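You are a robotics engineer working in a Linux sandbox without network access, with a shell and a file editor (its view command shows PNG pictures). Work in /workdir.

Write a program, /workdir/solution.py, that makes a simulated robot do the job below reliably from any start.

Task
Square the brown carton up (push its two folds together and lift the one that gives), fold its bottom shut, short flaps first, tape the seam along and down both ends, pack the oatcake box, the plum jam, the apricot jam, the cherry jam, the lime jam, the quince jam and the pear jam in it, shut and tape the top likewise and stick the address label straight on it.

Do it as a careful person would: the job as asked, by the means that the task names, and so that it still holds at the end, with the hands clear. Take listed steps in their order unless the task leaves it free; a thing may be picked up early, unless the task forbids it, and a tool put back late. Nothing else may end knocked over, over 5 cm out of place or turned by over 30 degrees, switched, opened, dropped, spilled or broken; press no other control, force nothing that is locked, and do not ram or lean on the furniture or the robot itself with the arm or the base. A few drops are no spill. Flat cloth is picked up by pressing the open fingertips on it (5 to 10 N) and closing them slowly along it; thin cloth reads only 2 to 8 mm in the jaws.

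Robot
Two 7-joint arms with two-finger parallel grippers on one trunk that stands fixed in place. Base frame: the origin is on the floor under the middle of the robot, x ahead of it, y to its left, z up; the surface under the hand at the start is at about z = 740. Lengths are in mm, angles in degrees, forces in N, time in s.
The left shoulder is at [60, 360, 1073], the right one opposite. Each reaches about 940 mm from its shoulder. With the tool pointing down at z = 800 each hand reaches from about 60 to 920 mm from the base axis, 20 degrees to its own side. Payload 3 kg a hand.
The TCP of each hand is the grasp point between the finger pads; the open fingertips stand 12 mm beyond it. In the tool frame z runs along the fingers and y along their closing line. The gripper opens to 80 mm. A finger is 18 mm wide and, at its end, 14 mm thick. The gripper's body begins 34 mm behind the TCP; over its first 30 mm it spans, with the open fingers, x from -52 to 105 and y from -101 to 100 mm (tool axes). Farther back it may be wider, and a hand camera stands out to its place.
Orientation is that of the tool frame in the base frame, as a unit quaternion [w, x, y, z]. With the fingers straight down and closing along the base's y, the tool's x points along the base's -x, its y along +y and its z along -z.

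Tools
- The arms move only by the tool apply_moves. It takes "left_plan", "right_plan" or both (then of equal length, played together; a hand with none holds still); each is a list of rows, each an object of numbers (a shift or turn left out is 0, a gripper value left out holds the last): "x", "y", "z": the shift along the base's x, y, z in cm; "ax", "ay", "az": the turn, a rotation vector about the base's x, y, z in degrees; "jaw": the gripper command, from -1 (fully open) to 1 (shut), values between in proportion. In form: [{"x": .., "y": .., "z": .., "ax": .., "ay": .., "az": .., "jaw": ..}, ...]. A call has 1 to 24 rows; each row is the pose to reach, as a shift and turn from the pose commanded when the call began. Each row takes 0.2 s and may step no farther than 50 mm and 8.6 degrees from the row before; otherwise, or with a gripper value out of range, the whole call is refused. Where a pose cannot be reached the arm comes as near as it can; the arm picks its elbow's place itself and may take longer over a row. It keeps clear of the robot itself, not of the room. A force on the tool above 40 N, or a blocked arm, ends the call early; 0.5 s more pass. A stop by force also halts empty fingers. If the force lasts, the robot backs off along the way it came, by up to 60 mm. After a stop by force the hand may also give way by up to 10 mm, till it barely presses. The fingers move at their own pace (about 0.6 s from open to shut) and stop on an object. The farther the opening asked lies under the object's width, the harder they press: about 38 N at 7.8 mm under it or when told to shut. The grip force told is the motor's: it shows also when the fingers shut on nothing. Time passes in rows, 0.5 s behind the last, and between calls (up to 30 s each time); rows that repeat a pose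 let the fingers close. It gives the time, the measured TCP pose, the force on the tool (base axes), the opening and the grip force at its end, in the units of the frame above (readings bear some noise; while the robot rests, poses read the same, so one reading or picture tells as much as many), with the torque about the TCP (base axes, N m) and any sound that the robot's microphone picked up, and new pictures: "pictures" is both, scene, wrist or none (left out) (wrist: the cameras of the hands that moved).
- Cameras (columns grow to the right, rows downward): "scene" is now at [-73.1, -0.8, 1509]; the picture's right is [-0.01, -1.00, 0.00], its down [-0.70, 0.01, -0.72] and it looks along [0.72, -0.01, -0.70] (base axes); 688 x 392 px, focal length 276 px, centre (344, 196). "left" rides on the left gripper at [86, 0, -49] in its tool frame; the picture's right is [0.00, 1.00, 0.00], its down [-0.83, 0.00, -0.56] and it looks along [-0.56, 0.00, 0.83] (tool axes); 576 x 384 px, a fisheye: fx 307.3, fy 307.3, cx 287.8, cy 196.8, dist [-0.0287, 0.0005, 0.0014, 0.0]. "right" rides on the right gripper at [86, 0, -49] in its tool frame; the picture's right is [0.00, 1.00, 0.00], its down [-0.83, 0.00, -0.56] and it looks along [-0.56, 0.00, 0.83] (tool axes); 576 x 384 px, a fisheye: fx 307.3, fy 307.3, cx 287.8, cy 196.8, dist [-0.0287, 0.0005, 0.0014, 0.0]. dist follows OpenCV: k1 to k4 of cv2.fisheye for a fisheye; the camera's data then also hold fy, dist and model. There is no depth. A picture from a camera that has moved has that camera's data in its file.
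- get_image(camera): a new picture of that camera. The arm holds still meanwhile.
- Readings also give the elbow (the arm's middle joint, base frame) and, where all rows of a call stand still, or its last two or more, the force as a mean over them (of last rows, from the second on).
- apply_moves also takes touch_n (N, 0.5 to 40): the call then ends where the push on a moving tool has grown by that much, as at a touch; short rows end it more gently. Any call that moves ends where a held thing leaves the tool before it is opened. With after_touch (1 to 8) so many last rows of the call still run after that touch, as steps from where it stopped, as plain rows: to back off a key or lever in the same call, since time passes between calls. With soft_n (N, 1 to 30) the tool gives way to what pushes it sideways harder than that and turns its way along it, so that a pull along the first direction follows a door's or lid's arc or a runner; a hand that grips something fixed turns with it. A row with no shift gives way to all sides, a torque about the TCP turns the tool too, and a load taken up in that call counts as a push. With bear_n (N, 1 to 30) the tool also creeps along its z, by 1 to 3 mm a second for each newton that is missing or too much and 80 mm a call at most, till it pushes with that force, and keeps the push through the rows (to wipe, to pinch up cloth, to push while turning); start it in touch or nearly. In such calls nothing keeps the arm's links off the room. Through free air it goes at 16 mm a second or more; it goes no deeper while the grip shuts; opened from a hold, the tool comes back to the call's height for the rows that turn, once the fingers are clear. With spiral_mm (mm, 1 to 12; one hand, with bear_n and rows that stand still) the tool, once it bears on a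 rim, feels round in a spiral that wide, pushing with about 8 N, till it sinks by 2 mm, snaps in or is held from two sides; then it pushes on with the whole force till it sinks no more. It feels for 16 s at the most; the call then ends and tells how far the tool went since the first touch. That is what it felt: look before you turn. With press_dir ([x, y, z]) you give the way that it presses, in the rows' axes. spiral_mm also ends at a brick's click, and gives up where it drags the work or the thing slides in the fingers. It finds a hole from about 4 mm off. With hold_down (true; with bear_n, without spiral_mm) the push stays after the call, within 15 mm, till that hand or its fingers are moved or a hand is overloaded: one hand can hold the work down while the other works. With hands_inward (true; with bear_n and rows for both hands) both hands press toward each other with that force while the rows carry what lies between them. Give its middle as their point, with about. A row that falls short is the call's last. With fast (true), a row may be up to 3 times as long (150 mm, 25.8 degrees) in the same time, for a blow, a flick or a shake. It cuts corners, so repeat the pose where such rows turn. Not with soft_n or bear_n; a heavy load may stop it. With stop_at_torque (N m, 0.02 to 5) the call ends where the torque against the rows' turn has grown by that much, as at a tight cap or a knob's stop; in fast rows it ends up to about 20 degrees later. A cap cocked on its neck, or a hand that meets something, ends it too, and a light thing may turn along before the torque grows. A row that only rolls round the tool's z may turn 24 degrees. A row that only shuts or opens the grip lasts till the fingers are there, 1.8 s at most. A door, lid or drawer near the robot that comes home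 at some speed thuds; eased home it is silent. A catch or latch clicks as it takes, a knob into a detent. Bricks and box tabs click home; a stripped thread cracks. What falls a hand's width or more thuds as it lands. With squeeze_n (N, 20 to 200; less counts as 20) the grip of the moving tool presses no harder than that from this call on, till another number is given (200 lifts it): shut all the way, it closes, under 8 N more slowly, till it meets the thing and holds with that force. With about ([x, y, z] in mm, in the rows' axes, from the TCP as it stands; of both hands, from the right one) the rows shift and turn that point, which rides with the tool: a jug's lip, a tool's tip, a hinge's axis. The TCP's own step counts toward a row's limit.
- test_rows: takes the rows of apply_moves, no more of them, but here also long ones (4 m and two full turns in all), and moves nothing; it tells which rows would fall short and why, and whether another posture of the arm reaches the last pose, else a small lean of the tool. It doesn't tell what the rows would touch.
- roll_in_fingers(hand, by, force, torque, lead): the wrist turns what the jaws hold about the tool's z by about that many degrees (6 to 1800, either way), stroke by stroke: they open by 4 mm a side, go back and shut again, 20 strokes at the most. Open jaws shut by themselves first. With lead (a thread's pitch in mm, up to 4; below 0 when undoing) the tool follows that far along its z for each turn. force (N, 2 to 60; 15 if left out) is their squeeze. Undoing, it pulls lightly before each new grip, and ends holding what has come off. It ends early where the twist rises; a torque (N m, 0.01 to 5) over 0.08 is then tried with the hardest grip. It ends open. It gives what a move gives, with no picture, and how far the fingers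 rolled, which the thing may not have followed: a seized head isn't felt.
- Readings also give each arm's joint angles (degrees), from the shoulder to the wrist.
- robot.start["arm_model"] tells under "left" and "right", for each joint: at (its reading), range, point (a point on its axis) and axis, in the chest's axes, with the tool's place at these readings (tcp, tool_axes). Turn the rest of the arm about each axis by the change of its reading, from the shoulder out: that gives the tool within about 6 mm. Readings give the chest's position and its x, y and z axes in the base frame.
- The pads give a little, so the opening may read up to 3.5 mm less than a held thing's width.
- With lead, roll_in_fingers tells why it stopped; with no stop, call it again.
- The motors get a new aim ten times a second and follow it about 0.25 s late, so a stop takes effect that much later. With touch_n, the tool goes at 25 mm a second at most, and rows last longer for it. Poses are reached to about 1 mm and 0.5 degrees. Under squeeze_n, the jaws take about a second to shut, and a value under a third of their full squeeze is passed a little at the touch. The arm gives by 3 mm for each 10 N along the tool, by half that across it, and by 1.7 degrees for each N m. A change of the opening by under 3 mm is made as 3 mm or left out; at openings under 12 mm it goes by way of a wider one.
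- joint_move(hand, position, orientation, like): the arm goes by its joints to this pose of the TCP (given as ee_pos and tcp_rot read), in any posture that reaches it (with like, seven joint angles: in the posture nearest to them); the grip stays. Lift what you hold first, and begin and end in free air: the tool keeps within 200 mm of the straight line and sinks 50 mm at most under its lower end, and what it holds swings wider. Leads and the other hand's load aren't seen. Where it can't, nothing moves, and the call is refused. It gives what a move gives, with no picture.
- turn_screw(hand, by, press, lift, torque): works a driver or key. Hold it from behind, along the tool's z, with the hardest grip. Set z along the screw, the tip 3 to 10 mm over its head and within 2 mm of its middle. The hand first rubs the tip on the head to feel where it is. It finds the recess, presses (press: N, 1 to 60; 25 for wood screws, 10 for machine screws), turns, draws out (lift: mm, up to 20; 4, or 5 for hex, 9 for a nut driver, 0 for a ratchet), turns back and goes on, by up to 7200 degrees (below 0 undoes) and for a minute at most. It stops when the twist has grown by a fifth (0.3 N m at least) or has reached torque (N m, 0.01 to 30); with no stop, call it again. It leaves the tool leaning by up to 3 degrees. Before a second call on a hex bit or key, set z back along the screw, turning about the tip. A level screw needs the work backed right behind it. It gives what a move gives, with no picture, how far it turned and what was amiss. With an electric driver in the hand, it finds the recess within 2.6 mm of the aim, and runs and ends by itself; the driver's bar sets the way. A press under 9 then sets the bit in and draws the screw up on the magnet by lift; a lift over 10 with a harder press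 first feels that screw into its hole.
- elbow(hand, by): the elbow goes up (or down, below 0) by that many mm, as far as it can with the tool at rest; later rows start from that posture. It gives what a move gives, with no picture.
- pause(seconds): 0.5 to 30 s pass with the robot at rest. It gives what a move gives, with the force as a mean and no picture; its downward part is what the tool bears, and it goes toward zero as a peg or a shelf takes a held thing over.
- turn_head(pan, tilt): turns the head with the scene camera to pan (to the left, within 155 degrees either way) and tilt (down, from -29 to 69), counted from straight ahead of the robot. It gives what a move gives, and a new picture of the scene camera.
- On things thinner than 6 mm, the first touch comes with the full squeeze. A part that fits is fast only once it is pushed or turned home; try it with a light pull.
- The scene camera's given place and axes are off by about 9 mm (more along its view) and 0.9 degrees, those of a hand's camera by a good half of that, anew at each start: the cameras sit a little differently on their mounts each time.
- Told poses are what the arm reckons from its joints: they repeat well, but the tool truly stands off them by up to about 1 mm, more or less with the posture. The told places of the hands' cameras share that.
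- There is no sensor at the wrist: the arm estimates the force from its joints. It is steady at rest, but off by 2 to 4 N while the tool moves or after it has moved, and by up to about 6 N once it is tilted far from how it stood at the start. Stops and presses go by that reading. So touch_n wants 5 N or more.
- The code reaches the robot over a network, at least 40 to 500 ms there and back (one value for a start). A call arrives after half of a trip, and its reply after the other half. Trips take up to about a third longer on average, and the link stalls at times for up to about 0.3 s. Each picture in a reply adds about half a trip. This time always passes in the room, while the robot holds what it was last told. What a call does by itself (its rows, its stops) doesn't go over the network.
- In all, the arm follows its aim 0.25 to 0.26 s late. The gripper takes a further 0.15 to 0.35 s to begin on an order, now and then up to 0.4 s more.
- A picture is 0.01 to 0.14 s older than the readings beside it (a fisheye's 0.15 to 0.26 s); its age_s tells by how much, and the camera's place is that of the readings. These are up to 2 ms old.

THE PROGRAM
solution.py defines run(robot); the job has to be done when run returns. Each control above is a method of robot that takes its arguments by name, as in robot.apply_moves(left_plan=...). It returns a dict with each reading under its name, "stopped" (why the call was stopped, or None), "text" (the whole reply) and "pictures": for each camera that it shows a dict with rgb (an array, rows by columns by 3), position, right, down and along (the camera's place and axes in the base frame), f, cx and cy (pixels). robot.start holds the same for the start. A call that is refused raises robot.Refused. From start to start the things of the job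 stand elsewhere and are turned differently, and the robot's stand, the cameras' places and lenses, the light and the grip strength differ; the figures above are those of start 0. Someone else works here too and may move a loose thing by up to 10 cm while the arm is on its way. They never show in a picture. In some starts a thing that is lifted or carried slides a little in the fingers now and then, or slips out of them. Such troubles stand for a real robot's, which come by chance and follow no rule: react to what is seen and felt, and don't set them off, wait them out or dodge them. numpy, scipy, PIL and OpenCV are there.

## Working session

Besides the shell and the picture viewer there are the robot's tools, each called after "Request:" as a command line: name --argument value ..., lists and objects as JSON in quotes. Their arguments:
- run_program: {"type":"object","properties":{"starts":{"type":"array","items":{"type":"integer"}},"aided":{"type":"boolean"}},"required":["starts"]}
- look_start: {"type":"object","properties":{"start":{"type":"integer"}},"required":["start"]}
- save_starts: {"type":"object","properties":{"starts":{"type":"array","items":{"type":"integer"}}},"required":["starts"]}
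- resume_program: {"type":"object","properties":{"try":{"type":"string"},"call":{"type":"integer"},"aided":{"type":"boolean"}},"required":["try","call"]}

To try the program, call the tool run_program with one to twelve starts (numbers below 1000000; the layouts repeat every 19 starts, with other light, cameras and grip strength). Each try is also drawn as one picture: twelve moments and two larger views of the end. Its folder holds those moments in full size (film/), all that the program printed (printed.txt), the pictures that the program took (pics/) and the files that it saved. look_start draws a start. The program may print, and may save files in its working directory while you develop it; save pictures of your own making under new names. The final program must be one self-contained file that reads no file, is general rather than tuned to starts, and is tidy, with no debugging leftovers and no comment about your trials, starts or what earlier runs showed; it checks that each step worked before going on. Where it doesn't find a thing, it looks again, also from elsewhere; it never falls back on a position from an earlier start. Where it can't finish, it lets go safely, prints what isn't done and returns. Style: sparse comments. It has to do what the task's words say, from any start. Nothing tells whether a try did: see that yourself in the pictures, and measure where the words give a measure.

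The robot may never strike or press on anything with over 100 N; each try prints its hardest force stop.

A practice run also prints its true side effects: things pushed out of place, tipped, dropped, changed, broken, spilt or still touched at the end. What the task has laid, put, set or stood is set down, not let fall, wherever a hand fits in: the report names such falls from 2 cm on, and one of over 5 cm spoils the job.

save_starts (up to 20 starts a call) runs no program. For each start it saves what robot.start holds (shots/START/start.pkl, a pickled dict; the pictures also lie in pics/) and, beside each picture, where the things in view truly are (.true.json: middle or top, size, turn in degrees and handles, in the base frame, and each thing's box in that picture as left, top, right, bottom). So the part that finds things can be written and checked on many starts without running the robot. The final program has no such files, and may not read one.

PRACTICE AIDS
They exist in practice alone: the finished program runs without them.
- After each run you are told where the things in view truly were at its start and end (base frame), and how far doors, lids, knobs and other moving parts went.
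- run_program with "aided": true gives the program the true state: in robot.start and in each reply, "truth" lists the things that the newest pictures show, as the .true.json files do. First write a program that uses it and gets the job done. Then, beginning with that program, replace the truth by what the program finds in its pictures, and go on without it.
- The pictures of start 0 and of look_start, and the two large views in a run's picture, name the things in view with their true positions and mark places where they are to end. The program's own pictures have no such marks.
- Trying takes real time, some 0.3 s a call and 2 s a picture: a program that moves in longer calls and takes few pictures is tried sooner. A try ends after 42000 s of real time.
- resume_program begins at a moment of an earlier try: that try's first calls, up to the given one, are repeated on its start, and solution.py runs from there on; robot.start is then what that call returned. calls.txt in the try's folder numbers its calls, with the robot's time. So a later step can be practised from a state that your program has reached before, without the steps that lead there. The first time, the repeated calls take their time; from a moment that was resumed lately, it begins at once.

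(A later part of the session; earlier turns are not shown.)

```bash
cd /workdir/src; cat p6_job.py
```

```text
# ---------------------------------------------------------------- the job

SURVEY = ((20, 300, 1080, 0, 0), (130, 220, 1040, 55, 8), (100, 370, 940, 0, 8),
          (170, 340, 1080, -90, 12), (240, 330, 1020, -170, 8))
CAMERA = vec(86, 0, -49)
SHOULDERS = {h: vec(60, side * 360, 1073) for h, side in SIDES.items()}
TURN_UP = dict(low=TABLE + 88.5, high=TABLE + 135.5, rolls=(30, -60), dips=(12, 12), carry=TABLE + 172)
TURN_OVER = dict(low=TABLE + 107, high=TABLE + 82, rolls=(180, 0), dips=(-12, -3, -.1, -.1, .1, .1, 4, 13), carry=TABLE + 180)
SPREAD, HALF_SHUT, SHUT = [-58, -58, -18, -18], [87, 87, 44, 44], [90] * 4
# Jars at one end of the carton: x, y, the hand's yaw, its pitch on the jar, and the jar's tilt on the way in.
SLOTS = (56, 79, 0, -6, 16), (-56, 79, 180, -6, 16), (0, 72, 0, -12, 0)
TAPING_POSTURE = vec(61, 4, -42, 139, -156, 53, -4)
LOOKS = {BOX: [BOX, FALLEN_BOX], FALLEN_BOX: [BOX, FALLEN_BOX], FALLEN_JAR: [JAR]}
WIDTHS = {JAR: [49], FALLEN_JAR: [49, 63], BOX: [39], FALLEN_BOX: [59], GUN: [22]}
PITCHES = 0, 15, -15, 30, -30, 42, -42, -52
RAISING = [(vec(12, 0, TABLE + 25), Ry(lean) @ Rz(yaw) @ DOWN, opening)
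           for opening in (80, 68) for lean, yaw in ((48, 0), (35, 180), (25, 180))]
SHIFTING = [(Rz(yaw) @ vec(-10 * np.sign(pitch), 0, TABLE + 29), Rz(yaw) @ Rx(cant) @ Ry(-pitch) @ DOWN, 80)
            for pitch, cant, yaw in product((0, 20, -20, 35, -35, -50), (0, 12, -12), range(0, 360, 90))]
BY_NECK, BY_TAIL = 14, 28                    # the hand's pitch on the tape gun, to carry it and to drag it


def stretch(hand, p, R):
    """How far the wrist must at least be from the shoulder; 719 is a straight arm."""
    x, y, z = (p - SHOULDERS[hand]) @ R
    return np.hypot(np.hypot(x, y) - 88, z - 210)


def footprint(frame, path):
    """The places on the table over which a hand comes lower than the goods' tops."""
    P = np.concatenate([frame.points(p + hand_points(w) @ R.T) for p, R, w in path])
    return P[P[:, 2] < JAR_TOP + 15] * (1, 1, 0) + UP * TABLE


def floor(frame, length, width):
    return np.array([frame.at(x, y, TABLE) for x in np.linspace(-length, length, 9) for y in np.linspace(-width, width, 9)])


def grasps(kind, pitches, cants=(0,)):
    """Ways to hold a thing, in its own frame."""
    if kind is GUN:
        return [(vec(-80 * (pitch == BY_TAIL), 0, TABLE + 29), Ry(-pitch) @ DOWN, 56) for pitch in pitches]
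    openings = [opening for opening in (80, 64) if opening > WIDTHS[kind][0] + 12]
    yaws = range(0, 360, 10 if kind is JAR else 180)
    return [(Rz(yaw) @ vec(-6 * np.sign(pitch) * (abs(pitch) > 45), 0, kind.top - 3 - np.clip(abs(pitch) - 12, 0, 30) / 6),
             Rz(yaw) @ Rx(cant) @ Ry(-pitch) @ DOWN, opening)
            for opening, pitch, cant, yaw in product(openings, pitches, cants, yaws)]


def within_reach(gun):
    """Where a tape gun that lies there has to be drawn, along its handle, before it can be lifted."""
    places = [gun.moved(-d, 0) for d in range(0, 150, 10)]
    return min(places, key=lambda place: max(703, stretch(RIGHT, *place.pose(*grasps(GUN, [BY_NECK])[0])[:2])))


class Job:
    def __init__(self, robot):
        self.robot, self.bot = robot, Pilot(robot)
        self.green, self.mounts = {}, {h: np.zeros(6) for h in SIDES}
        self.held, self.gun_home, self.views = {}, None, []

    # ---- looking

    def look(self, *hands):
        """Views from hands' cameras. Pictures lag, so the arms first come to rest."""
        self.bot.rest()
        pictures = {h: self.robot.get_image(camera=h)['pictures'][h] for h in hands}
        for h, picture in pictures.items():
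            if h not in self.green:
                self.green[h] = table_colour(picture)
        return [View(picture, self.green[h], self.mounts[h]) for h, picture in pictures.items()]

    def survey(self):
        bot = self.bot
        bot.table, bot.half_width = find_table([View(p, table_colour(p), np.zeros(6)) for p in self.robot.start['pictures'].values()])
        views = {h: [] for h in SIDES}
        for shift in (0, 0, 0, 0, 0), (20, -70, 50, 25, 0), (-20, 40, 30, -25, 0):
            for x, y, z, yaw, pitch in np.add(SURVEY, shift):
                bot.travel({h: [(vec(x, s * y, z), Rz(s * yaw) @ Ry(pitch) @ DOWN, 80)] for h, s in SIDES.items()}, bot.table)
                for h, view in zip(SIDES, self.look(*SIDES)):
                    views[h].append(view)
            if self.take_stock(views):
                return self.settle()
        raise Trouble('not all things are in sight')

    def take_stock(self, views):
        """Finds the things of the job in both hands' views. Tells whether all are there."""
        bot, every = self.bot, views[LEFT] + views[RIGHT]
        area = bot.table.moved(300, 0), 760, 1240
        self.box, self.label, self.gun, self.carton = (Thing(k, k.search(every, *area)[0][1]) for k in (BOX, LABEL, GUN, FLAT))
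        bot.things = [self.box, self.label, self.gun, self.carton]

        def lids():
            found = JAR.search(every, bot.table.moved(230, 0), 500, 1200, count=12)
            return [Frame(f.x, f.y, 0) for score, f in found if score > JAR.least and bot.gap(f.at(0, 0, TABLE)) > 12]

        self.mounts = calibrate(views, lids()[:6])
        bot.table, bot.half_width = find_table(every)
        jars = [Thing(JAR, f) for f in (JAR.fit(every, f) for f in lids()) if f][:6]
        frames = [thing.kind.fit(every, thing.frame) for thing in bot.things]
        if len(jars) < 6 or None in frames:
            return False
        for thing, frame in zip(bot.things, frames):
            thing.frame = frame
        self.goods = [self.box] + name_jams(every, jars)
        bot.things += jars
        return True

    def settle(self):
        x = self.bot.table.x + 92
        y = -3 - .6 * (x - 620)
        spare = np.clip(y - self.bot.table.y + self.bot.half_width - 475, 0, 25)
        self.work = Frame(x, y - spare, -6 - spare / 6)
        self.slide = self.best_slide()

    def sightings(self, kind, thing, views, size):
        """Places near a thing's last one that look like a kind and are not taken, as (score, frame)."""
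        return [(score, f) for score, f in kind.search(views, thing.frame, size + 160, size + 160, count=4)
                if score > kind.least and f.distance(thing.frame) < size / 2 and self.bot.gap(f.at(0, 0, kind.top - 15), thing) > 5]

    def refind(self, thing, views, size=260, kinds=None):
        """Finds a thing at or near its last place. Tells whether it was found."""
        for kind in kinds or LOOKS.get(thing.kind, [thing.kind]):
            for place in [thing.frame] * (kind is GUN) + [f for _, f in self.sightings(kind, thing, views, size)]:
                frame = kind.fit(views, place)
                if frame and (kind is not BOX or plain_top(views, frame)):
                    thing.become(kind, frame)
                    return True
        return False

    def find_fallen(self, jar, views):
        others = [thing for thing in self.bot.things if thing is not jar]
        for score, frame in self.sightings(FALLEN_JAR, jar, [view.without(others) for view in views], 400):
            if score > JAR.search(views, frame, 120, 120)[0][0]:
                jar.become(FALLEN_JAR, frame)
                return True
        return False

    def look_at(self, hand, frame, z, back, yaw):
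        self.bot.travel({hand: [(vec(min(frame.x - back, 760), np.clip(frame.y, -380, 440), z), Rz(yaw) @ DOWN, 80)]})
        return self.look(hand)

    def look_for(self, hand, thing):
        """Looks for a thing from several sides. A fallen jar is stood up; the box may stay on its side."""
        for post in 2 * [(960, 50, 0), (1040, 110, 30), (1040, 110, -30)]:
            views = self.look_at(hand, thing.frame, *post)
            if thing.kind in (JAR, FALLEN_JAR) and self.find_fallen(thing, views):
                if self.find_fallen(thing, self.look_at(hand, thing.frame, 960, 0, 0)) and self.stand_up(hand, thing):
                    return
            elif self.refind(thing, views, 400):
                return
        raise Trouble(f'the {thing.name} is not to be found')

    def inspect(self, shape, angles):
        """Looks at the carton from its ends and finds its place and the angles of its shape."""
        for higher in 0, 90, 150:
            z = max(shape(angles)[..., 2].max() + 110, TABLE + 290) + higher
            posts = {h: self.carton.frame.pose((0, side * 250, z), crosswise(side, 14)) for h, side in SIDES.items()}
            self.bot.travel({h: [(np.clip(p, (0, -330, 0), (760, 400, 2000)), R, 80)] for h, (p, R) in posts.items()})
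            self.views = self.look(*SIDES)
            frame, found, match = self.fit_carton(shape, angles, range(0, 139, 6) if shape is lying else range(-72, 91, 6))
            if match > .45:
                self.carton.frame, self.carton.blocks = frame, bounds(shape(found))
                return found
        raise Trouble('the carton is not as it should be')

    def fit_carton(self, shape, angles, choices=()):
        return fit_carton(self.views, self.carton.frame, shape, angles, choices)

    # ---- picking and placing

    def choose(self, hand, options, thing):
        """The best of some (frame, grasp) pairs for a hand, or None."""
        bot, ranked = self.bot, []
        for rank, (frame, grasp) in enumerate(options):
            p, R, opening = frame.pose(*grasp)
            room = min(bot.room_along(hand, [(p + UP * z, R) for z in (0, 20, 50, 100)], opening=opening, skip=thing),
                       (p + BODY @ R.T)[:, 2].min() - TABLE - 10)
            twist = abs(lean_and_yaw(hand, R) - lean_and_yaw(hand, bot.aim[hand][1]))[2]
            if room > 2 and stretch(hand, p, R) < 716:
                ranked.append((min(room, 20) - max(0, stretch(hand, p, R) - 670) / 3 - twist / 25
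                               - norm(lean_and_yaw(hand, R)[:2]) / 3 + opening / 4, rank))
        best = [options[rank] for _, rank in sorted(ranked, reverse=True)[:16]]
        for first_try in True, False:
            for frame, grasp in best:
                if bot.plan(hand, [frame.pose(*offset(grasp, 0, 0, z)) for z in (45, 0, 45)]).margin > 5:
                    return frame, grasp
            if best and first_try:
                bot.draw_back(hand)
        return None

    def pick(self, hand, thing, pitches, cants=(0,), lift=88):
        """Looks at a thing from close by and takes it. Tells if there was a way to."""
        bot = self.bot
        for _ in range(6):
            choice = self.choose(hand, [(thing.frame, g) for g in grasps(thing.kind, pitches, cants)], thing)
            if choice is None:
                return False
            kind, (planned, grasp) = thing.kind, choice
            bot.travel({hand: [offset(grasp, 0, 0, z) for z in (45, 0, 45)]}, planned)
            height = max(45, 94 - grasp[1][2] @ CAMERA) + 60 * (BY_TAIL in pitches)
            bot.glide({hand: planned.pose(*offset(grasp[:2], 0, 0, height))})
            if not self.refind(thing, self.look(hand)):
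                self.look_for(hand, thing)
                continue
            if thing.kind is not GUN:
                thing.frame = thing.frame.moved(0, 0, wrap(planned.yaw - thing.frame.yaw) if thing.kind is JAR
                                                else 180 * round(wrap(planned.yaw - thing.frame.yaw) / 180))
            if thing.kind is kind and thing.frame.distance(planned) < 10 and abs(wrap(thing.frame.yaw - planned.yaw)) < 8:
                if self.take(hand, thing, grasp, lift):
                    return True
        raise Trouble(f'the {thing.name} cannot be picked up')

    def take(self, hand, thing, grasp, lift=88):
        bot = self.bot
        widths, squeeze = vec(*WIDTHS[thing.kind]), 200 if thing.kind is GUN else 20
        bot.play({hand: [offset(grasp, 0, 0, 30)]}, thing.frame)
        if bot.feel(hand, thing.frame.at(*grasp[0]), 9) or abs(bot.grip(hand, 0, squeeze_n=squeeze) - widths).min() > 6:
            bot.grip(hand, grasp[2])
            bot.shift({hand: UP * 45}, step=20)
            return False
        bot.things.remove(thing)
        closing = grasp[1][:, 1]
        grasp = grasp[0], turn(np.degrees(np.cross(closing, unit(closing * (1, 1, 0))))) @ grasp[1], grasp[2]
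        self.held[hand] = thing, grasp
        bot.load[hand] = (thing.corners() - grasp[0]) @ grasp[1]
        bot.shift({hand: UP * lift}, step=16)
        return True

    def put(self, hand, frame, pose, way, play, clear, blind):
        """Lowers what a hand holds by some offsets from a pose till it stands, and lets go. Tells if there was room."""
        bot = self.bot
        over = offset(pose[:2], *way[0][:2], clear)
        bot.travel({hand: [over, pose[:2], over]}, frame)
        if blind:
            bot.play({hand: [offset(over, 0, 0, -blind)]}, frame, step=12, rest=1)
        bot.feel(hand, frame.points(pose[0] + way), 7)
        if bot.pose(hand)[0][2] > pose[0][2] + 18:
            bot.play({hand: [over]}, frame, step=20)
            return False
        self.let_go(hand, play, clear)
        return True

    def let_go(self, hand, play, clear):
        bot = self.bot
        bot.grip(hand, min(80, bot.width(hand) + play))
        del self.held[hand]
        bot.load[hand] = np.zeros((0, 3))
        bot.shift({hand: UP * 30}, step=12)
        bot.shift({hand: UP * (clear - 25)})

    def put_on_table(self, hand, *zones):
        """Stands what a hand holds outside the first zone that leaves a place, else where it came from.
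        Tells if it has moved."""
        thing, grasp = self.held[hand]
        for zone in *zones, None:
            places = [thing.frame] if zone is None else self.free_places(hand, thing, zone)
            while choice := self.choose(hand, [(f, (*grasp[:2], self.bot.width(hand) + 18)) for f in places], thing):
                if self.put(hand, choice[0], grasp, [-3 * UP], 14, 88, 0):
                    thing.frame = choice[0]
                    self.bot.things.append(thing)
                    return zone is not None
                places = [f for f in places if f.distance(choice[0]) > 70]
        raise Trouble(f'no place for the {thing.name}')

    def stand_up(self, hand, jar):
        """Stands a fallen jar up, or else lays it where there is room for that. Tells if it stands."""
        for left in 3, 2, 1, 0:
            raising = self.choose(hand, [(jar.frame, g) for g in RAISING], jar)
            if raising or not (left and self.thin_out(jar.frame, 100)):
                break
        choice = raising or self.choose(hand, [(jar.frame, g) for g in SHIFTING], jar)
        require(choice, f'the {jar.name} has fallen out of reach')
        _, R, opening = grasp = choice[1]
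        self.bot.travel({hand: [offset(grasp, 0, 0, z) for z in (60, 0, 60)]}, jar.frame)
        if not self.take(hand, jar, grasp):
            return False
        zone = floor(self.work, 110, 200)
        if raising:
            jar.become(JAR, jar.frame)
< truncated lines 281-444 >
...g.frame) / 25, frame))
        apart = []
        for _, f in sorted(places, key=lambda place: -place[0]):
            if len(apart) < 9 and all(f.distance(g) > 30 for g in apart):
                apart.append(f)
        return [f.moved(0, 0, yaw) for f in apart for yaw in turns]

    # ---- the steps

    def begin(self, legs, *args, hands=SIDES, like=None, frame=None):
        """Travels to where a manoeuvre on the carton starts; gives its legs, ready to play."""
        legs = {h: legs(SIDES[h], *args) for h in hands}
        self.bot.travel({h: sum(legs[h], []) for h in hands}, frame or self.carton.frame, like)
        return [dict(zip(hands, leg)) for leg in zip(*legs.values())]

    def back_out(self):
        for shift in (0, 10, 25), (0, 20, 15), (0, 0, 100):
            with suppress(Stopped):
                self.bot.shift({h: vec(*shift) * (1, side, 1) for h, side in SIDES.items()}, self.carton.frame, step=12)

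    def perform(self, legs, *args, steps):
        """Plays a manoeuvre of both hands, and backs out of it if they are stopped."""
        try:
            for leg, step in zip(self.begin(legs, *args), steps):
                with suppress(Slipped):
                    self.bot.play(leg, self.carton.frame, step=step, degrees=8, rest=2)
        except Stopped:
            self.back_out()

    def square(self):
        angle = 0
        for _ in range(4):
            try:
                self.open_out(angle)
            except Stopped:
                self.back_out()
            angle = self.inspect(lying, [85])[0]
            if abs(angle - 90) < 14:
                return
            angle = 0 if angle < 6 else min(angle, 80)
            self.make_room(footprint(self.carton.frame, sum(opening_legs(1, angle, (0, 0, 0)) + opening_legs(-1, angle, (0, 0, 0)), [])))
        raise Trouble('the carton does not stay square')

    def open_out(self, angle):
        """Opens the carton well past square, since its creases spring back."""
        bot = self.bot
        for last_try in False, False, True:
            frame, slide = self.carton.frame, (0, 0, 0) if angle else self.slide
            down, meet, lift, let_go, *_ = self.begin(opening_legs, angle, slide)
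            bot.play(down, frame, step=20)
            if angle or last_try or lies_flat_at(self.look(*SIDES), frame):
                break
            self.inspect(lying, [0])
            self.slide = self.best_slide()
            self.look_over()
            self.make_room(self.squaring_zone())
        bot.play(meet, frame, step=8)
        bot.play(lift, frame, step=5, degrees=4, rest=2)
        self.carton.frame = frame.moved(*slide).moved(0, 25 * (1 - cos(angle)) - 47)
        sunk = bot.press({RIGHT: -UP}, lambda: bot.force(RIGHT)[2], 9, 2, 12)
        over, to_stop, back = ({RIGHT: leg} for leg in opening_legs(-1, angle, slide, sunk)[4:])
        bot.play({LEFT: let_go[LEFT]}, frame, step=25)
        bot.play(over, frame, step=6, rest=1)
        with suppress(Stopped):
            bot.play(to_stop, frame, step=5, touch_n=10)
        bot.play(back, frame, step=10)

    def tumble(self, how, shape, angles):
        """Takes the carton between both hands, turns it and sets it down at the work place."""
        bot = self.bot
        for _ in range(3):
            frame = self.carton.frame
            self.make_room(self.tumbling_zone(frame, how))
            with suppress(Stopped):
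                over, near, meet, carry, release, away = self.begin(
                    lambda side: tumbling_legs(side, frame, self.work, **how), frame=BASE)
                bot.play(over, step=30)
                bot.play(near, step=10)
                bot.play(meet, step=4)
                bot.play({h: [clasp(side, frame, how['low'], how['rolls'][0], how['dips'][0])] for h, side in SIDES.items()},
                         step=3, rest=2)
                if (bot.force(LEFT) - bot.force(RIGHT)) @ frame.R[:, 1] / 2 > 9:
                    break
            self.back_out()
            self.inspect(shape, angles)
        else:
            raise Trouble('the hands get no hold on the carton')
        bot.play(carry, step=14, degrees=6)
        self.carton.frame = self.work
        try:
            bot.play(release, step=3)
            bot.play(away)
        except Stopped:
            self.back_out()

    def shut(self, shape, rim, angles):
        """Folds the short flaps in, then the long ones over them, creasing each so that it stays."""
        creased = False
        for _ in range(9):
            angles = self.inspect(shape, angles)
            short, long = min(angles[:2]), min(angles[2:])
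            if creased and short > 70 and long > 35:
                return
            creased = short > 70 and long > 23
            if creased:
                self.perform(crease_long_legs, rim, steps=(40, 8, 10, 30))
                angles = HALF_SHUT
            elif short > 35:
                self.perform(tuck_legs, rim, steps=(40, 8, 40, 40, 8, 20))
                angles = [85, 85, 33, 33]
            else:
                self.perform(crease_short_legs, rim, short - 2, steps=(40, 12, 25))
                angles = [50, 50, *angles[2:]]
        raise Trouble('the flaps do not stay folded')

    def tape(self, shape, rim):
        angles = HALF_SHUT
        for _ in range(2):
            if self.carton.frame.distance(self.work) > 10 or abs(self.carton.frame.yaw - self.work.yaw) > 2.5:
                self.tumble(dict(low=rim - 20, high=rim - 20, rolls=(0, 0), dips=(12, 12), carry=rim - 20), shape, angles)
                self.inspect(shape, angles)
            self.run_tape(shape, rim)
            angles = self.inspect(shape, SHUT)
            if min(angles[2:]) > 78 and tape_gaps(self.views, self.carton.frame, rim + LID) == 0:
                return
        raise Trouble('the tape does not hold the seam')

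    def run_tape(self, shape, rim):
        bot, frame = self.bot, self.carton.frame

        def path(lean):
            return [GUN_HANGS] + [frame.pose(*w) for w in sum(taping_legs(-1, rim + LID, lean), [])]

        def lean_from(postures):
            leans = np.arange(np.interp(bot.squeeze(RIGHT), (24, 34), (50, 36)), 20, -5)
            return next((lean for lean in leans if (bot.trace(RIGHT, postures, densify(path(lean)))[1] > 10).any()), 18)

        def get_ready():
            self.take_gun()
            behind, push, off = self.begin(trimming_legs, hands=[LEFT], frame=BASE)
            bot.travel({RIGHT: path(lean_from(bot.postures(RIGHT, *GUN_HANGS)))}, like=TAPING_POSTURE)
            lean = lean_from(bot.joints(RIGHT)[None])
            bot.play(behind, step=25)
            bot.play(push, step=8, rest=2)
            bot.play(off, step=25)
            bot.load[RIGHT] = (self.gun.corners() - self.held[RIGHT][1][0]) @ GUN_HOLD
            bot.play({RIGHT: taping_legs(-1, rim + LID, lean)[0]}, frame, step=25)
            return lean

        lean = self.handle(RIGHT, get_ready)
        down, meet, up = ({RIGHT: leg} for leg in taping_legs(-1, rim + LID, lean)[1:4])
        near, shut, ease, aside, back, lower, stay, rise, leave = self.begin(hold_legs, rim, hands=[LEFT])
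        bot.play(near, frame)
        bot.play(shut, frame, rest=2)
        self.carton.blocks = bounds(shape(SHUT))
        bot.play(down, frame, step=25, rest=2)
        tare = bot.force(RIGHT)[2]
        bot.play(meet, frame, step=4, rest=2)
        bot.play(up, frame, step=5, degrees=3, rest=2)
        sink = bot.press({RIGHT: -UP}, lambda: bot.force(RIGHT)[2] - tare, 9, 5.6, 10)
        first, second, corner, end, cut, away = ({RIGHT: leg} for leg in taping_legs(-1, rim + LID, lean, sink)[4:])
        bot.play(first, frame, step=8, rest=2)
        bot.play(ease, frame, step=4)
        bot.play(aside, frame)
        bot.play(second, frame, step=8, degrees=4, rest=2)
        bot.play(back, frame)
        bot.play(lower, frame)
        bot.play(stay, frame, step=5, rest=2)
        bot.play(corner, frame, step=5, rest=2)
        bot.play(end, frame, step=5, rest=2)
        bot.play(cut, frame, step=8, degrees=3)
        bot.play(rise, frame)
        bot.mind_elbow(LEFT, leave[LEFT], frame)
        bot.play(leave, frame)
        self.handle(RIGHT, lambda: RIGHT in self.held and bot.play(away, frame))
        self.return_gun()

    def spread(self):
        """Bends the top flaps outward, so that the hands fit in."""
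        self.make_room(floor(self.work, 135, 205))
        angles = [0] * 4
        for _ in range(6):
            angles = self.inspect(TOP_UP, angles)
            if max(angles[:2]) > -42:
                self.perform(spread_short_legs, steps=(25, 10, 25))
                angles = [*SPREAD[:2], *angles[2:]]
            elif max(angles[2:]) > -11:
                self.perform(spread_long_legs, steps=(25, 10, 25))
                angles = SPREAD
            else:
                return
        raise Trouble('the top flaps do not stay open')

    def pack(self):
        """The box goes in the middle, and three jars at each end."""
        slots = {side: list(SLOTS) for side in SIDES.values()}
        for thing in self.goods:
            hand = self.hand_for(thing)
            side = SIDES[hand] if slots[SIDES[hand]] else -SIDES[hand]
            x, *slot = (28, 0, 0, 0, 0) if thing is self.box else slots[side].pop(0)
            require(any(self.handle(hand, lambda: self.stow(hand, thing, side, x + dx, *slot)) for dx in (0, -4, 4)),
                    f'the {thing.name} does not go in')

    def stow(self, hand, thing, side, x, y, yaw, pitch, tilt):
        bot, frame = self.bot, self.carton.frame
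        self.fetch(hand, thing, pitch)
        if thing is self.box:
            pose, way = (vec(x, y, thing.kind.top + 1), DOWN), [-3 * UP]
        else:
            lean = Rx(side * 10) @ Rz(yaw) @ Ry(-tilt)
            foot = vec(x, side * y, TABLE + 8 + 25 * norm(lean[2, :2]))
            pose = foot + lean @ UP * (self.held[hand][1][0][2] - TABLE), lean @ Ry(-pitch) @ DOWN
            # A tilted jar is not pressed down, or its foot slides. The middle one goes in where there is most room.
            way = [UP] if tilt else [(0, side * (WIDTHS[self.box.kind][0] / 2 - 37), 14), (0, 0, 14), -3 * UP]
        stowed = self.put(hand, frame, pose, way, 7, 190, 120)
        if stowed:
            bot.travel({hand: [(vec(0, SIDES[hand] * 250, TABLE + 290), DOWN, 80)]}, frame)
        else:
            self.put_on_table(hand, floor(frame, 110, 200))
            self.inspect(TOP_UP, SPREAD)
        return stowed

    def peel_label(self):
        bot = self.bot
        near, scoop, peel, lift = peeling_legs()
        for _ in range(4):
            planned = self.label.frame = Frame(self.label.frame.x, self.label.frame.y, wrap(self.label.frame.yaw, 180, bot.table.yaw))
            bot.travel({LEFT: [(*w, 26) for w in near + scoop + lift]}, planned)
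            bot.play({LEFT: near}, planned)
            if not self.refind(self.label, self.look(LEFT)):
                self.look_for(LEFT, self.label)
            elif self.label.frame.distance(planned) < 10:
                frame = self.label.frame.moved(0, 0, 180 * round((planned.yaw - self.label.frame.yaw) / 180))
                bot.play({LEFT: scoop}, frame, step=5, rest=1)
                bot.grip(LEFT, 0, squeeze_n=20)
                with suppress(Slipped):
                    bot.play({LEFT: peel}, frame, step=4)
                bot.play({LEFT: lift}, frame, step=15)
                if not self.refind(self.label, self.look(LEFT)):
                    return
        raise Trouble('the label does not come off its stand')

    def lay_label(self):
        bot, frame = self.bot, self.carton.frame
        bot.load[LEFT] = np.array([(0, 0, 110)])
        _, over, pin, unpin = self.begin(pinning_legs, hands=[RIGHT])
        near, lay, off, away = self.begin(labelling_legs, hands=[LEFT])
        bot.play(near, frame, step=15, rest=3)
        with suppress(Slipped):
            bot.play(lay, frame, step=6, rest=1)
        bot.load[LEFT] = np.zeros((0, 3))
        bot.play(over, frame, step=20)
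        bot.play(pin, frame, step=5, rest=2)
        bot.grip(LEFT, 12)
        bot.play(off, frame, step=5)
        bot.play(away, frame, step=15)
        bot.play(unpin, frame, step=20)

    def stick_label(self):
        bot = self.bot
        self.peel_label()
        for _ in range(3):
            self.lay_label()
            if place := self.find_stuck_label():
                break
        require(place, 'the label is not on the carton')
        spots = [(vec(x, 0, RIM + LID + 12), Rz(90 * np.sign(place.yaw)).T @ crosswise(1, 0), 30) for x in (-38, 0, 38)]
        bot.travel({LEFT: [offset(w, 0, 0, z) for w in spots for z in (30, 0)]}, place)
        for spot in spots:
            bot.play({LEFT: [offset(spot, 0, 0, 12)]}, place)
            require(bot.feel(LEFT, place.at(*spot[0]) - 6 * UP, 7), 'the label is not pressed on')
            bot.shift({LEFT: 14 * UP}, step=10)
        place = self.find_stuck_label()
        require(place and abs(wrap(place.yaw - self.carton.frame.yaw, 90)) < 8, 'the label is not straight')

    def find_stuck_label(self):
        self.inspect(TOP_UP, SHUT)
        return STUCK_LABEL.fit(self.views, STUCK_LABEL.search(self.views, self.carton.frame, 260, 320)[0][1])

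    def steps(self):
        return (('looking round', self.survey),
                ('making room', lambda: self.make_room(self.squaring_zone())),
                ('squaring the carton', self.square),
                ('standing it bottom up', lambda: self.tumble(TURN_UP, lying, [85])),
                ('shutting the bottom', lambda: self.shut(BOTTOM_UP, HIGH_RIM, [0] * 4)),
                ('taping the bottom', lambda: self.tape(BOTTOM_UP, HIGH_RIM)),
                ('turning it over', lambda: self.tumble(TURN_OVER, BOTTOM_UP, SHUT)),
                ('spreading the top flaps', self.spread),
                ('packing', self.pack),
                ('shutting the top', lambda: self.shut(TOP_UP, RIM, SPREAD)),
                ('taping the top', lambda: self.tape(TOP_UP, RIM)),
                ('sticking the label on', self.stick_label),
                ('drawing the hands back', self.look_over))

    def give_up(self):
        """Sets down what the hands hold and draws them back."""
        def set_down(hand):
            self.put_on_table(hand, *[floor(self.work, 110, 200)] * (self.held[hand][0] is not self.gun))

        for hand, act in [*product(self.held, [set_down]), *product(SIDES, [self.bot.draw_back])]:
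            with suppress(Trouble, self.robot.Refused):
                act(hand)


def run(robot):
    job = Job(robot)
    names, steps = zip(*job.steps())
    for i, step in enumerate(steps):
        try:
            step()
        except Exception as trouble:
            print(f'Stopped: {trouble}. Not done:', ', '.join(names[i:]))
            job.give_up()
            return
    print('The carton is packed, taped and labelled.')
```

```bash
cd /workdir/src; sed -n 278,448p p6_job.py
```

```text
        zone = floor(self.work, 110, 200)
        if raising:
            jar.become(JAR, jar.frame)
            self.held[hand] = jar, (vec(0, 0, TABLE + 44), Ry(-90) @ R, opening)
        else:
            zone = np.r_[zone, floor(self.bot.table.moved(200, SIDES[hand] * (self.bot.half_width - 35)), 200, 35)]
        self.put_on_table(hand, zone)
        return bool(raising)

    def handle(self, hand, errand):
        """Does an errand with a thing in the hand, and begins anew when that slips out."""
        lost = None
        for _ in range(5):
            try:
                if lost:
                    self.look_for(hand, lost)
                return errand()
            except Slipped:
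                require(hand in self.held, 'a hand lost its hold')
                lost, _ = self.held.pop(hand)
                self.bot.load[hand] = np.zeros((0, 3))
                self.bot.grip(hand, 80)
                lost.frame = Frame(*self.bot.pose(hand)[0][:2], lost.frame.yaw)
                self.bot.things.append(lost)
        raise Trouble('things keep slipping out of the fingers')

    def look_over(self):
        """Makes sure of where the loose things are now."""
        self.bot.travel({h: [(vec(40, s * 310, 1050), DOWN, 80)] for h, s in SIDES.items()}, self.bot.table)
        views = dict(zip(SIDES, self.look(*SIDES)))
        for thing in self.bot.things:
            seen, known = [views[self.hand_for(thing)]], thing.frame
            if thing is not self.carton and not thing.kind.fit(seen, known):
                if self.refind(thing, seen, kinds=[thing.kind]) and thing.frame.distance(known) < 15:
                    thing.frame = known

    def hand_for(self, thing):
        return LEFT if thing.frame.y > self.work.y else RIGHT

    def squaring_paths(self, slide):
        """Both hands' waypoints for opening the flat carton and for standing it up."""
        flat = self.carton.frame
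        return {h: [flat.pose(*w) for w in sum(opening_legs(side, 0, slide), [])]
                + sum(tumbling_legs(side, flat.moved(*slide).moved(0, -47), self.work, **TURN_UP), [])
                for h, side in SIDES.items()}

    def best_slide(self):
        """How the carton should slide while it is opened, so that the hands reach it and keep off the tools."""
        def cost(slide):
            paths = self.squaring_paths(slide)
            P = footprint(BASE, paths[LEFT] + paths[RIGHT])
            from_edge = self.bot.table.local(self.carton.frame.moved(*slide).at(0, -47, 0))[0]
            wrists = self.bot.table.local(np.array([p - 295 * R[:, 2] for p, R, _ in paths[LEFT] + paths[RIGHT]]))
            return (max([695] + [stretch(h, *w[:2]) for h in SIDES for w in paths[h]]) + norm(slide) / 100
                    + max(0, abs(wrists[:, 1]).max() + 15 - self.bot.half_width)
                    + max(0, 20 - min(thing.gap(P).min() for thing in (self.gun, self.label))) + max(0, 115 - from_edge))

        if cost((0, 0, 0)) < 698:
            return 0, 0, 0
        return min(product((0, -35, -70), (30, 0, -30, -60, -90, -120), vec(0, -.5, -1) * self.carton.frame.yaw), key=cost)

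    def squaring_zone(self):
        P = [footprint(BASE, path) for path in self.squaring_paths(self.slide).values()]
        return np.concatenate(P + [floor(self.carton.frame, 136, 215), floor(self.work, 95, 130),
                                   floor(self.carton.frame.moved(*self.slide).moved(0, -47), 136, 130)])

    def tumbling_zone(self, start, how):
        P = [footprint(BASE, sum(tumbling_legs(side, start, self.work, **how), [])) for side in SIDES.values()]
        return np.concatenate(P + [floor(self.work, 95, 130)])

    def gun_zone(self):
        near, home = within_reach(self.gun.frame), self.gun_home or self.gun.frame
        drags = [footprint(place, grasps(GUN, [BY_TAIL])) for place in (near, home) if near.distance(home) > 5]
        return np.concatenate([footprint(near, grasps(GUN, [BY_NECK])), *drags])

    def loose(self):
        return [t for t in self.goods if t in self.bot.things]

    def stand_aside(self, thing, zone):
        """Moves a thing out of a zone, if possible to where it may stay till it is packed."""
        hand = self.hand_for(thing)
        later = [self.gun_zone(), self.tumbling_zone(self.work, TURN_OVER)]
        if self.box in self.loose() and thing is not self.box:
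            later += [footprint(self.box.frame, grasps(self.box.kind, [0]))]

        def errand():
            return ((self.pick(hand, thing, PITCHES) or self.pick(hand, thing, (0, 30, -30, 42, -42, -50), (-14, 14)))
                    and self.put_on_table(hand, np.concatenate([zone, *later]), zone))

        return self.handle(hand, errand)

    def make_room(self, zone):
        """Stands goods aside that are in a zone, or that will be hard to reach."""
        moved = False
        for _ in range(14):
            awkward = [t for t in self.loose()
                       if t.gap(zone).min() < 18 or norm((t.frame.origin - SHOULDERS[self.hand_for(t)])[:2]) > 790]
            if awkward:
                moved = any(self.stand_aside(thing, zone) for thing in awkward)
                require(moved, f'the {awkward[0].name} is out of reach')
            elif moved:
                self.look_over()
                moved = False
            else:
                return

    def thin_out(self, place, size):
        """Stands one of the goods that are nearest to a place aside. Tells if it could."""
        near = [t for t in self.loose() if t.kind is not FALLEN_JAR and t.frame.distance(place) < 200]
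        return any(self.stand_aside(t, floor(place, size, size)) for t in sorted(near, key=lambda t: t.frame.distance(place))[:3])

    def fetch(self, hand, thing, pitch):
        """Picks a thing up as it has to be held for packing; first moves it or a neighbour if need be."""
        for left in 4, 3, 2, 1, 0:
            if self.pick(hand, thing, (pitch,)):
                return
            require(left and self.thin_out(thing.frame, 50), f'the {thing.name} is out of reach')

    def drag_gun(self, goal):
        """Slides the tape gun by its tail to a place that depends on where it lies."""
        require(self.pick(RIGHT, self.gun, [BY_TAIL], lift=0), 'the tape gun is out of reach')
        self.gun_home = self.gun_home or self.gun.frame
        place = goal(self.gun.frame)
        self.bot.play({RIGHT: [self.held[RIGHT][1][:2]]}, place, step=10)
        self.let_go(RIGHT, 14, 88)
        self.gun.frame = place
        self.bot.things.append(self.gun)

    def take_gun(self):
        for _ in range(3):
            self.make_room(self.gun_zone())
            if within_reach(self.gun.frame).distance(self.gun.frame):
                self.handle(RIGHT, lambda: self.drag_gun(within_reach))
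            if self.pick(RIGHT, self.gun, [BY_NECK]):
                self.gun_home = self.gun_home or self.gun.frame
                return
        raise Trouble('the tape gun is out of reach')

    def return_gun(self):
        def errand():
            if RIGHT not in self.held:
                self.take_gun()
            self.gun.frame = within_reach(self.gun_home)
            self.put_on_table(RIGHT)

        self.handle(RIGHT, errand)
        if self.gun.frame.distance(self.gun_home) > 32:
            self.handle(RIGHT, lambda: self.drag_gun(lambda _: self.gun_home))

    def free_places(self, hand, thing, keep_free):
        """Some good places for a thing on one hand's side, in all its turns."""
        bot, places = self.bot, []
        foot = thing.corners()[::2]
        yaws, turns = {JAR: ([0], range(0, 360, 30)), FALLEN_JAR: ([180], (0, -30, 30))}.get(thing.kind, ((0, 45, 90, 135), (0, 180)))
        for x in np.arange(35, 420, 12):
            for y in np.arange(bot.half_width - 48, -100, -12):
                for yaw in yaws:
                    frame = bot.table.moved(x, SIDES[hand] * y, yaw)
                    reach = norm((frame.origin - SHOULDERS[hand])[:2])
                    if reach > 780 or (frame.y > self.work.y) != (hand == LEFT):
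                        continue
                    spare = Thing(thing.kind, frame).gap(keep_free).min()
                    if spare > 22:
                        room = min(bot.gap(frame.points(foot)).min(), bot.table.local(frame.points(foot))[:, 0].min() + 10)
                        if room > 10:
                            places.append((min(room, 40) + min(spare, 40) / 2 - max(0, reach - 750) / 2
                                           - frame.distance(thing.frame) / 25, frame))
        apart = []
        for _, f in sorted(places, key=lambda place: -place[0]):
            if len(apart) < 9 and all(f.distance(g) > 30 for g in apart):
                apart.append(f)
```

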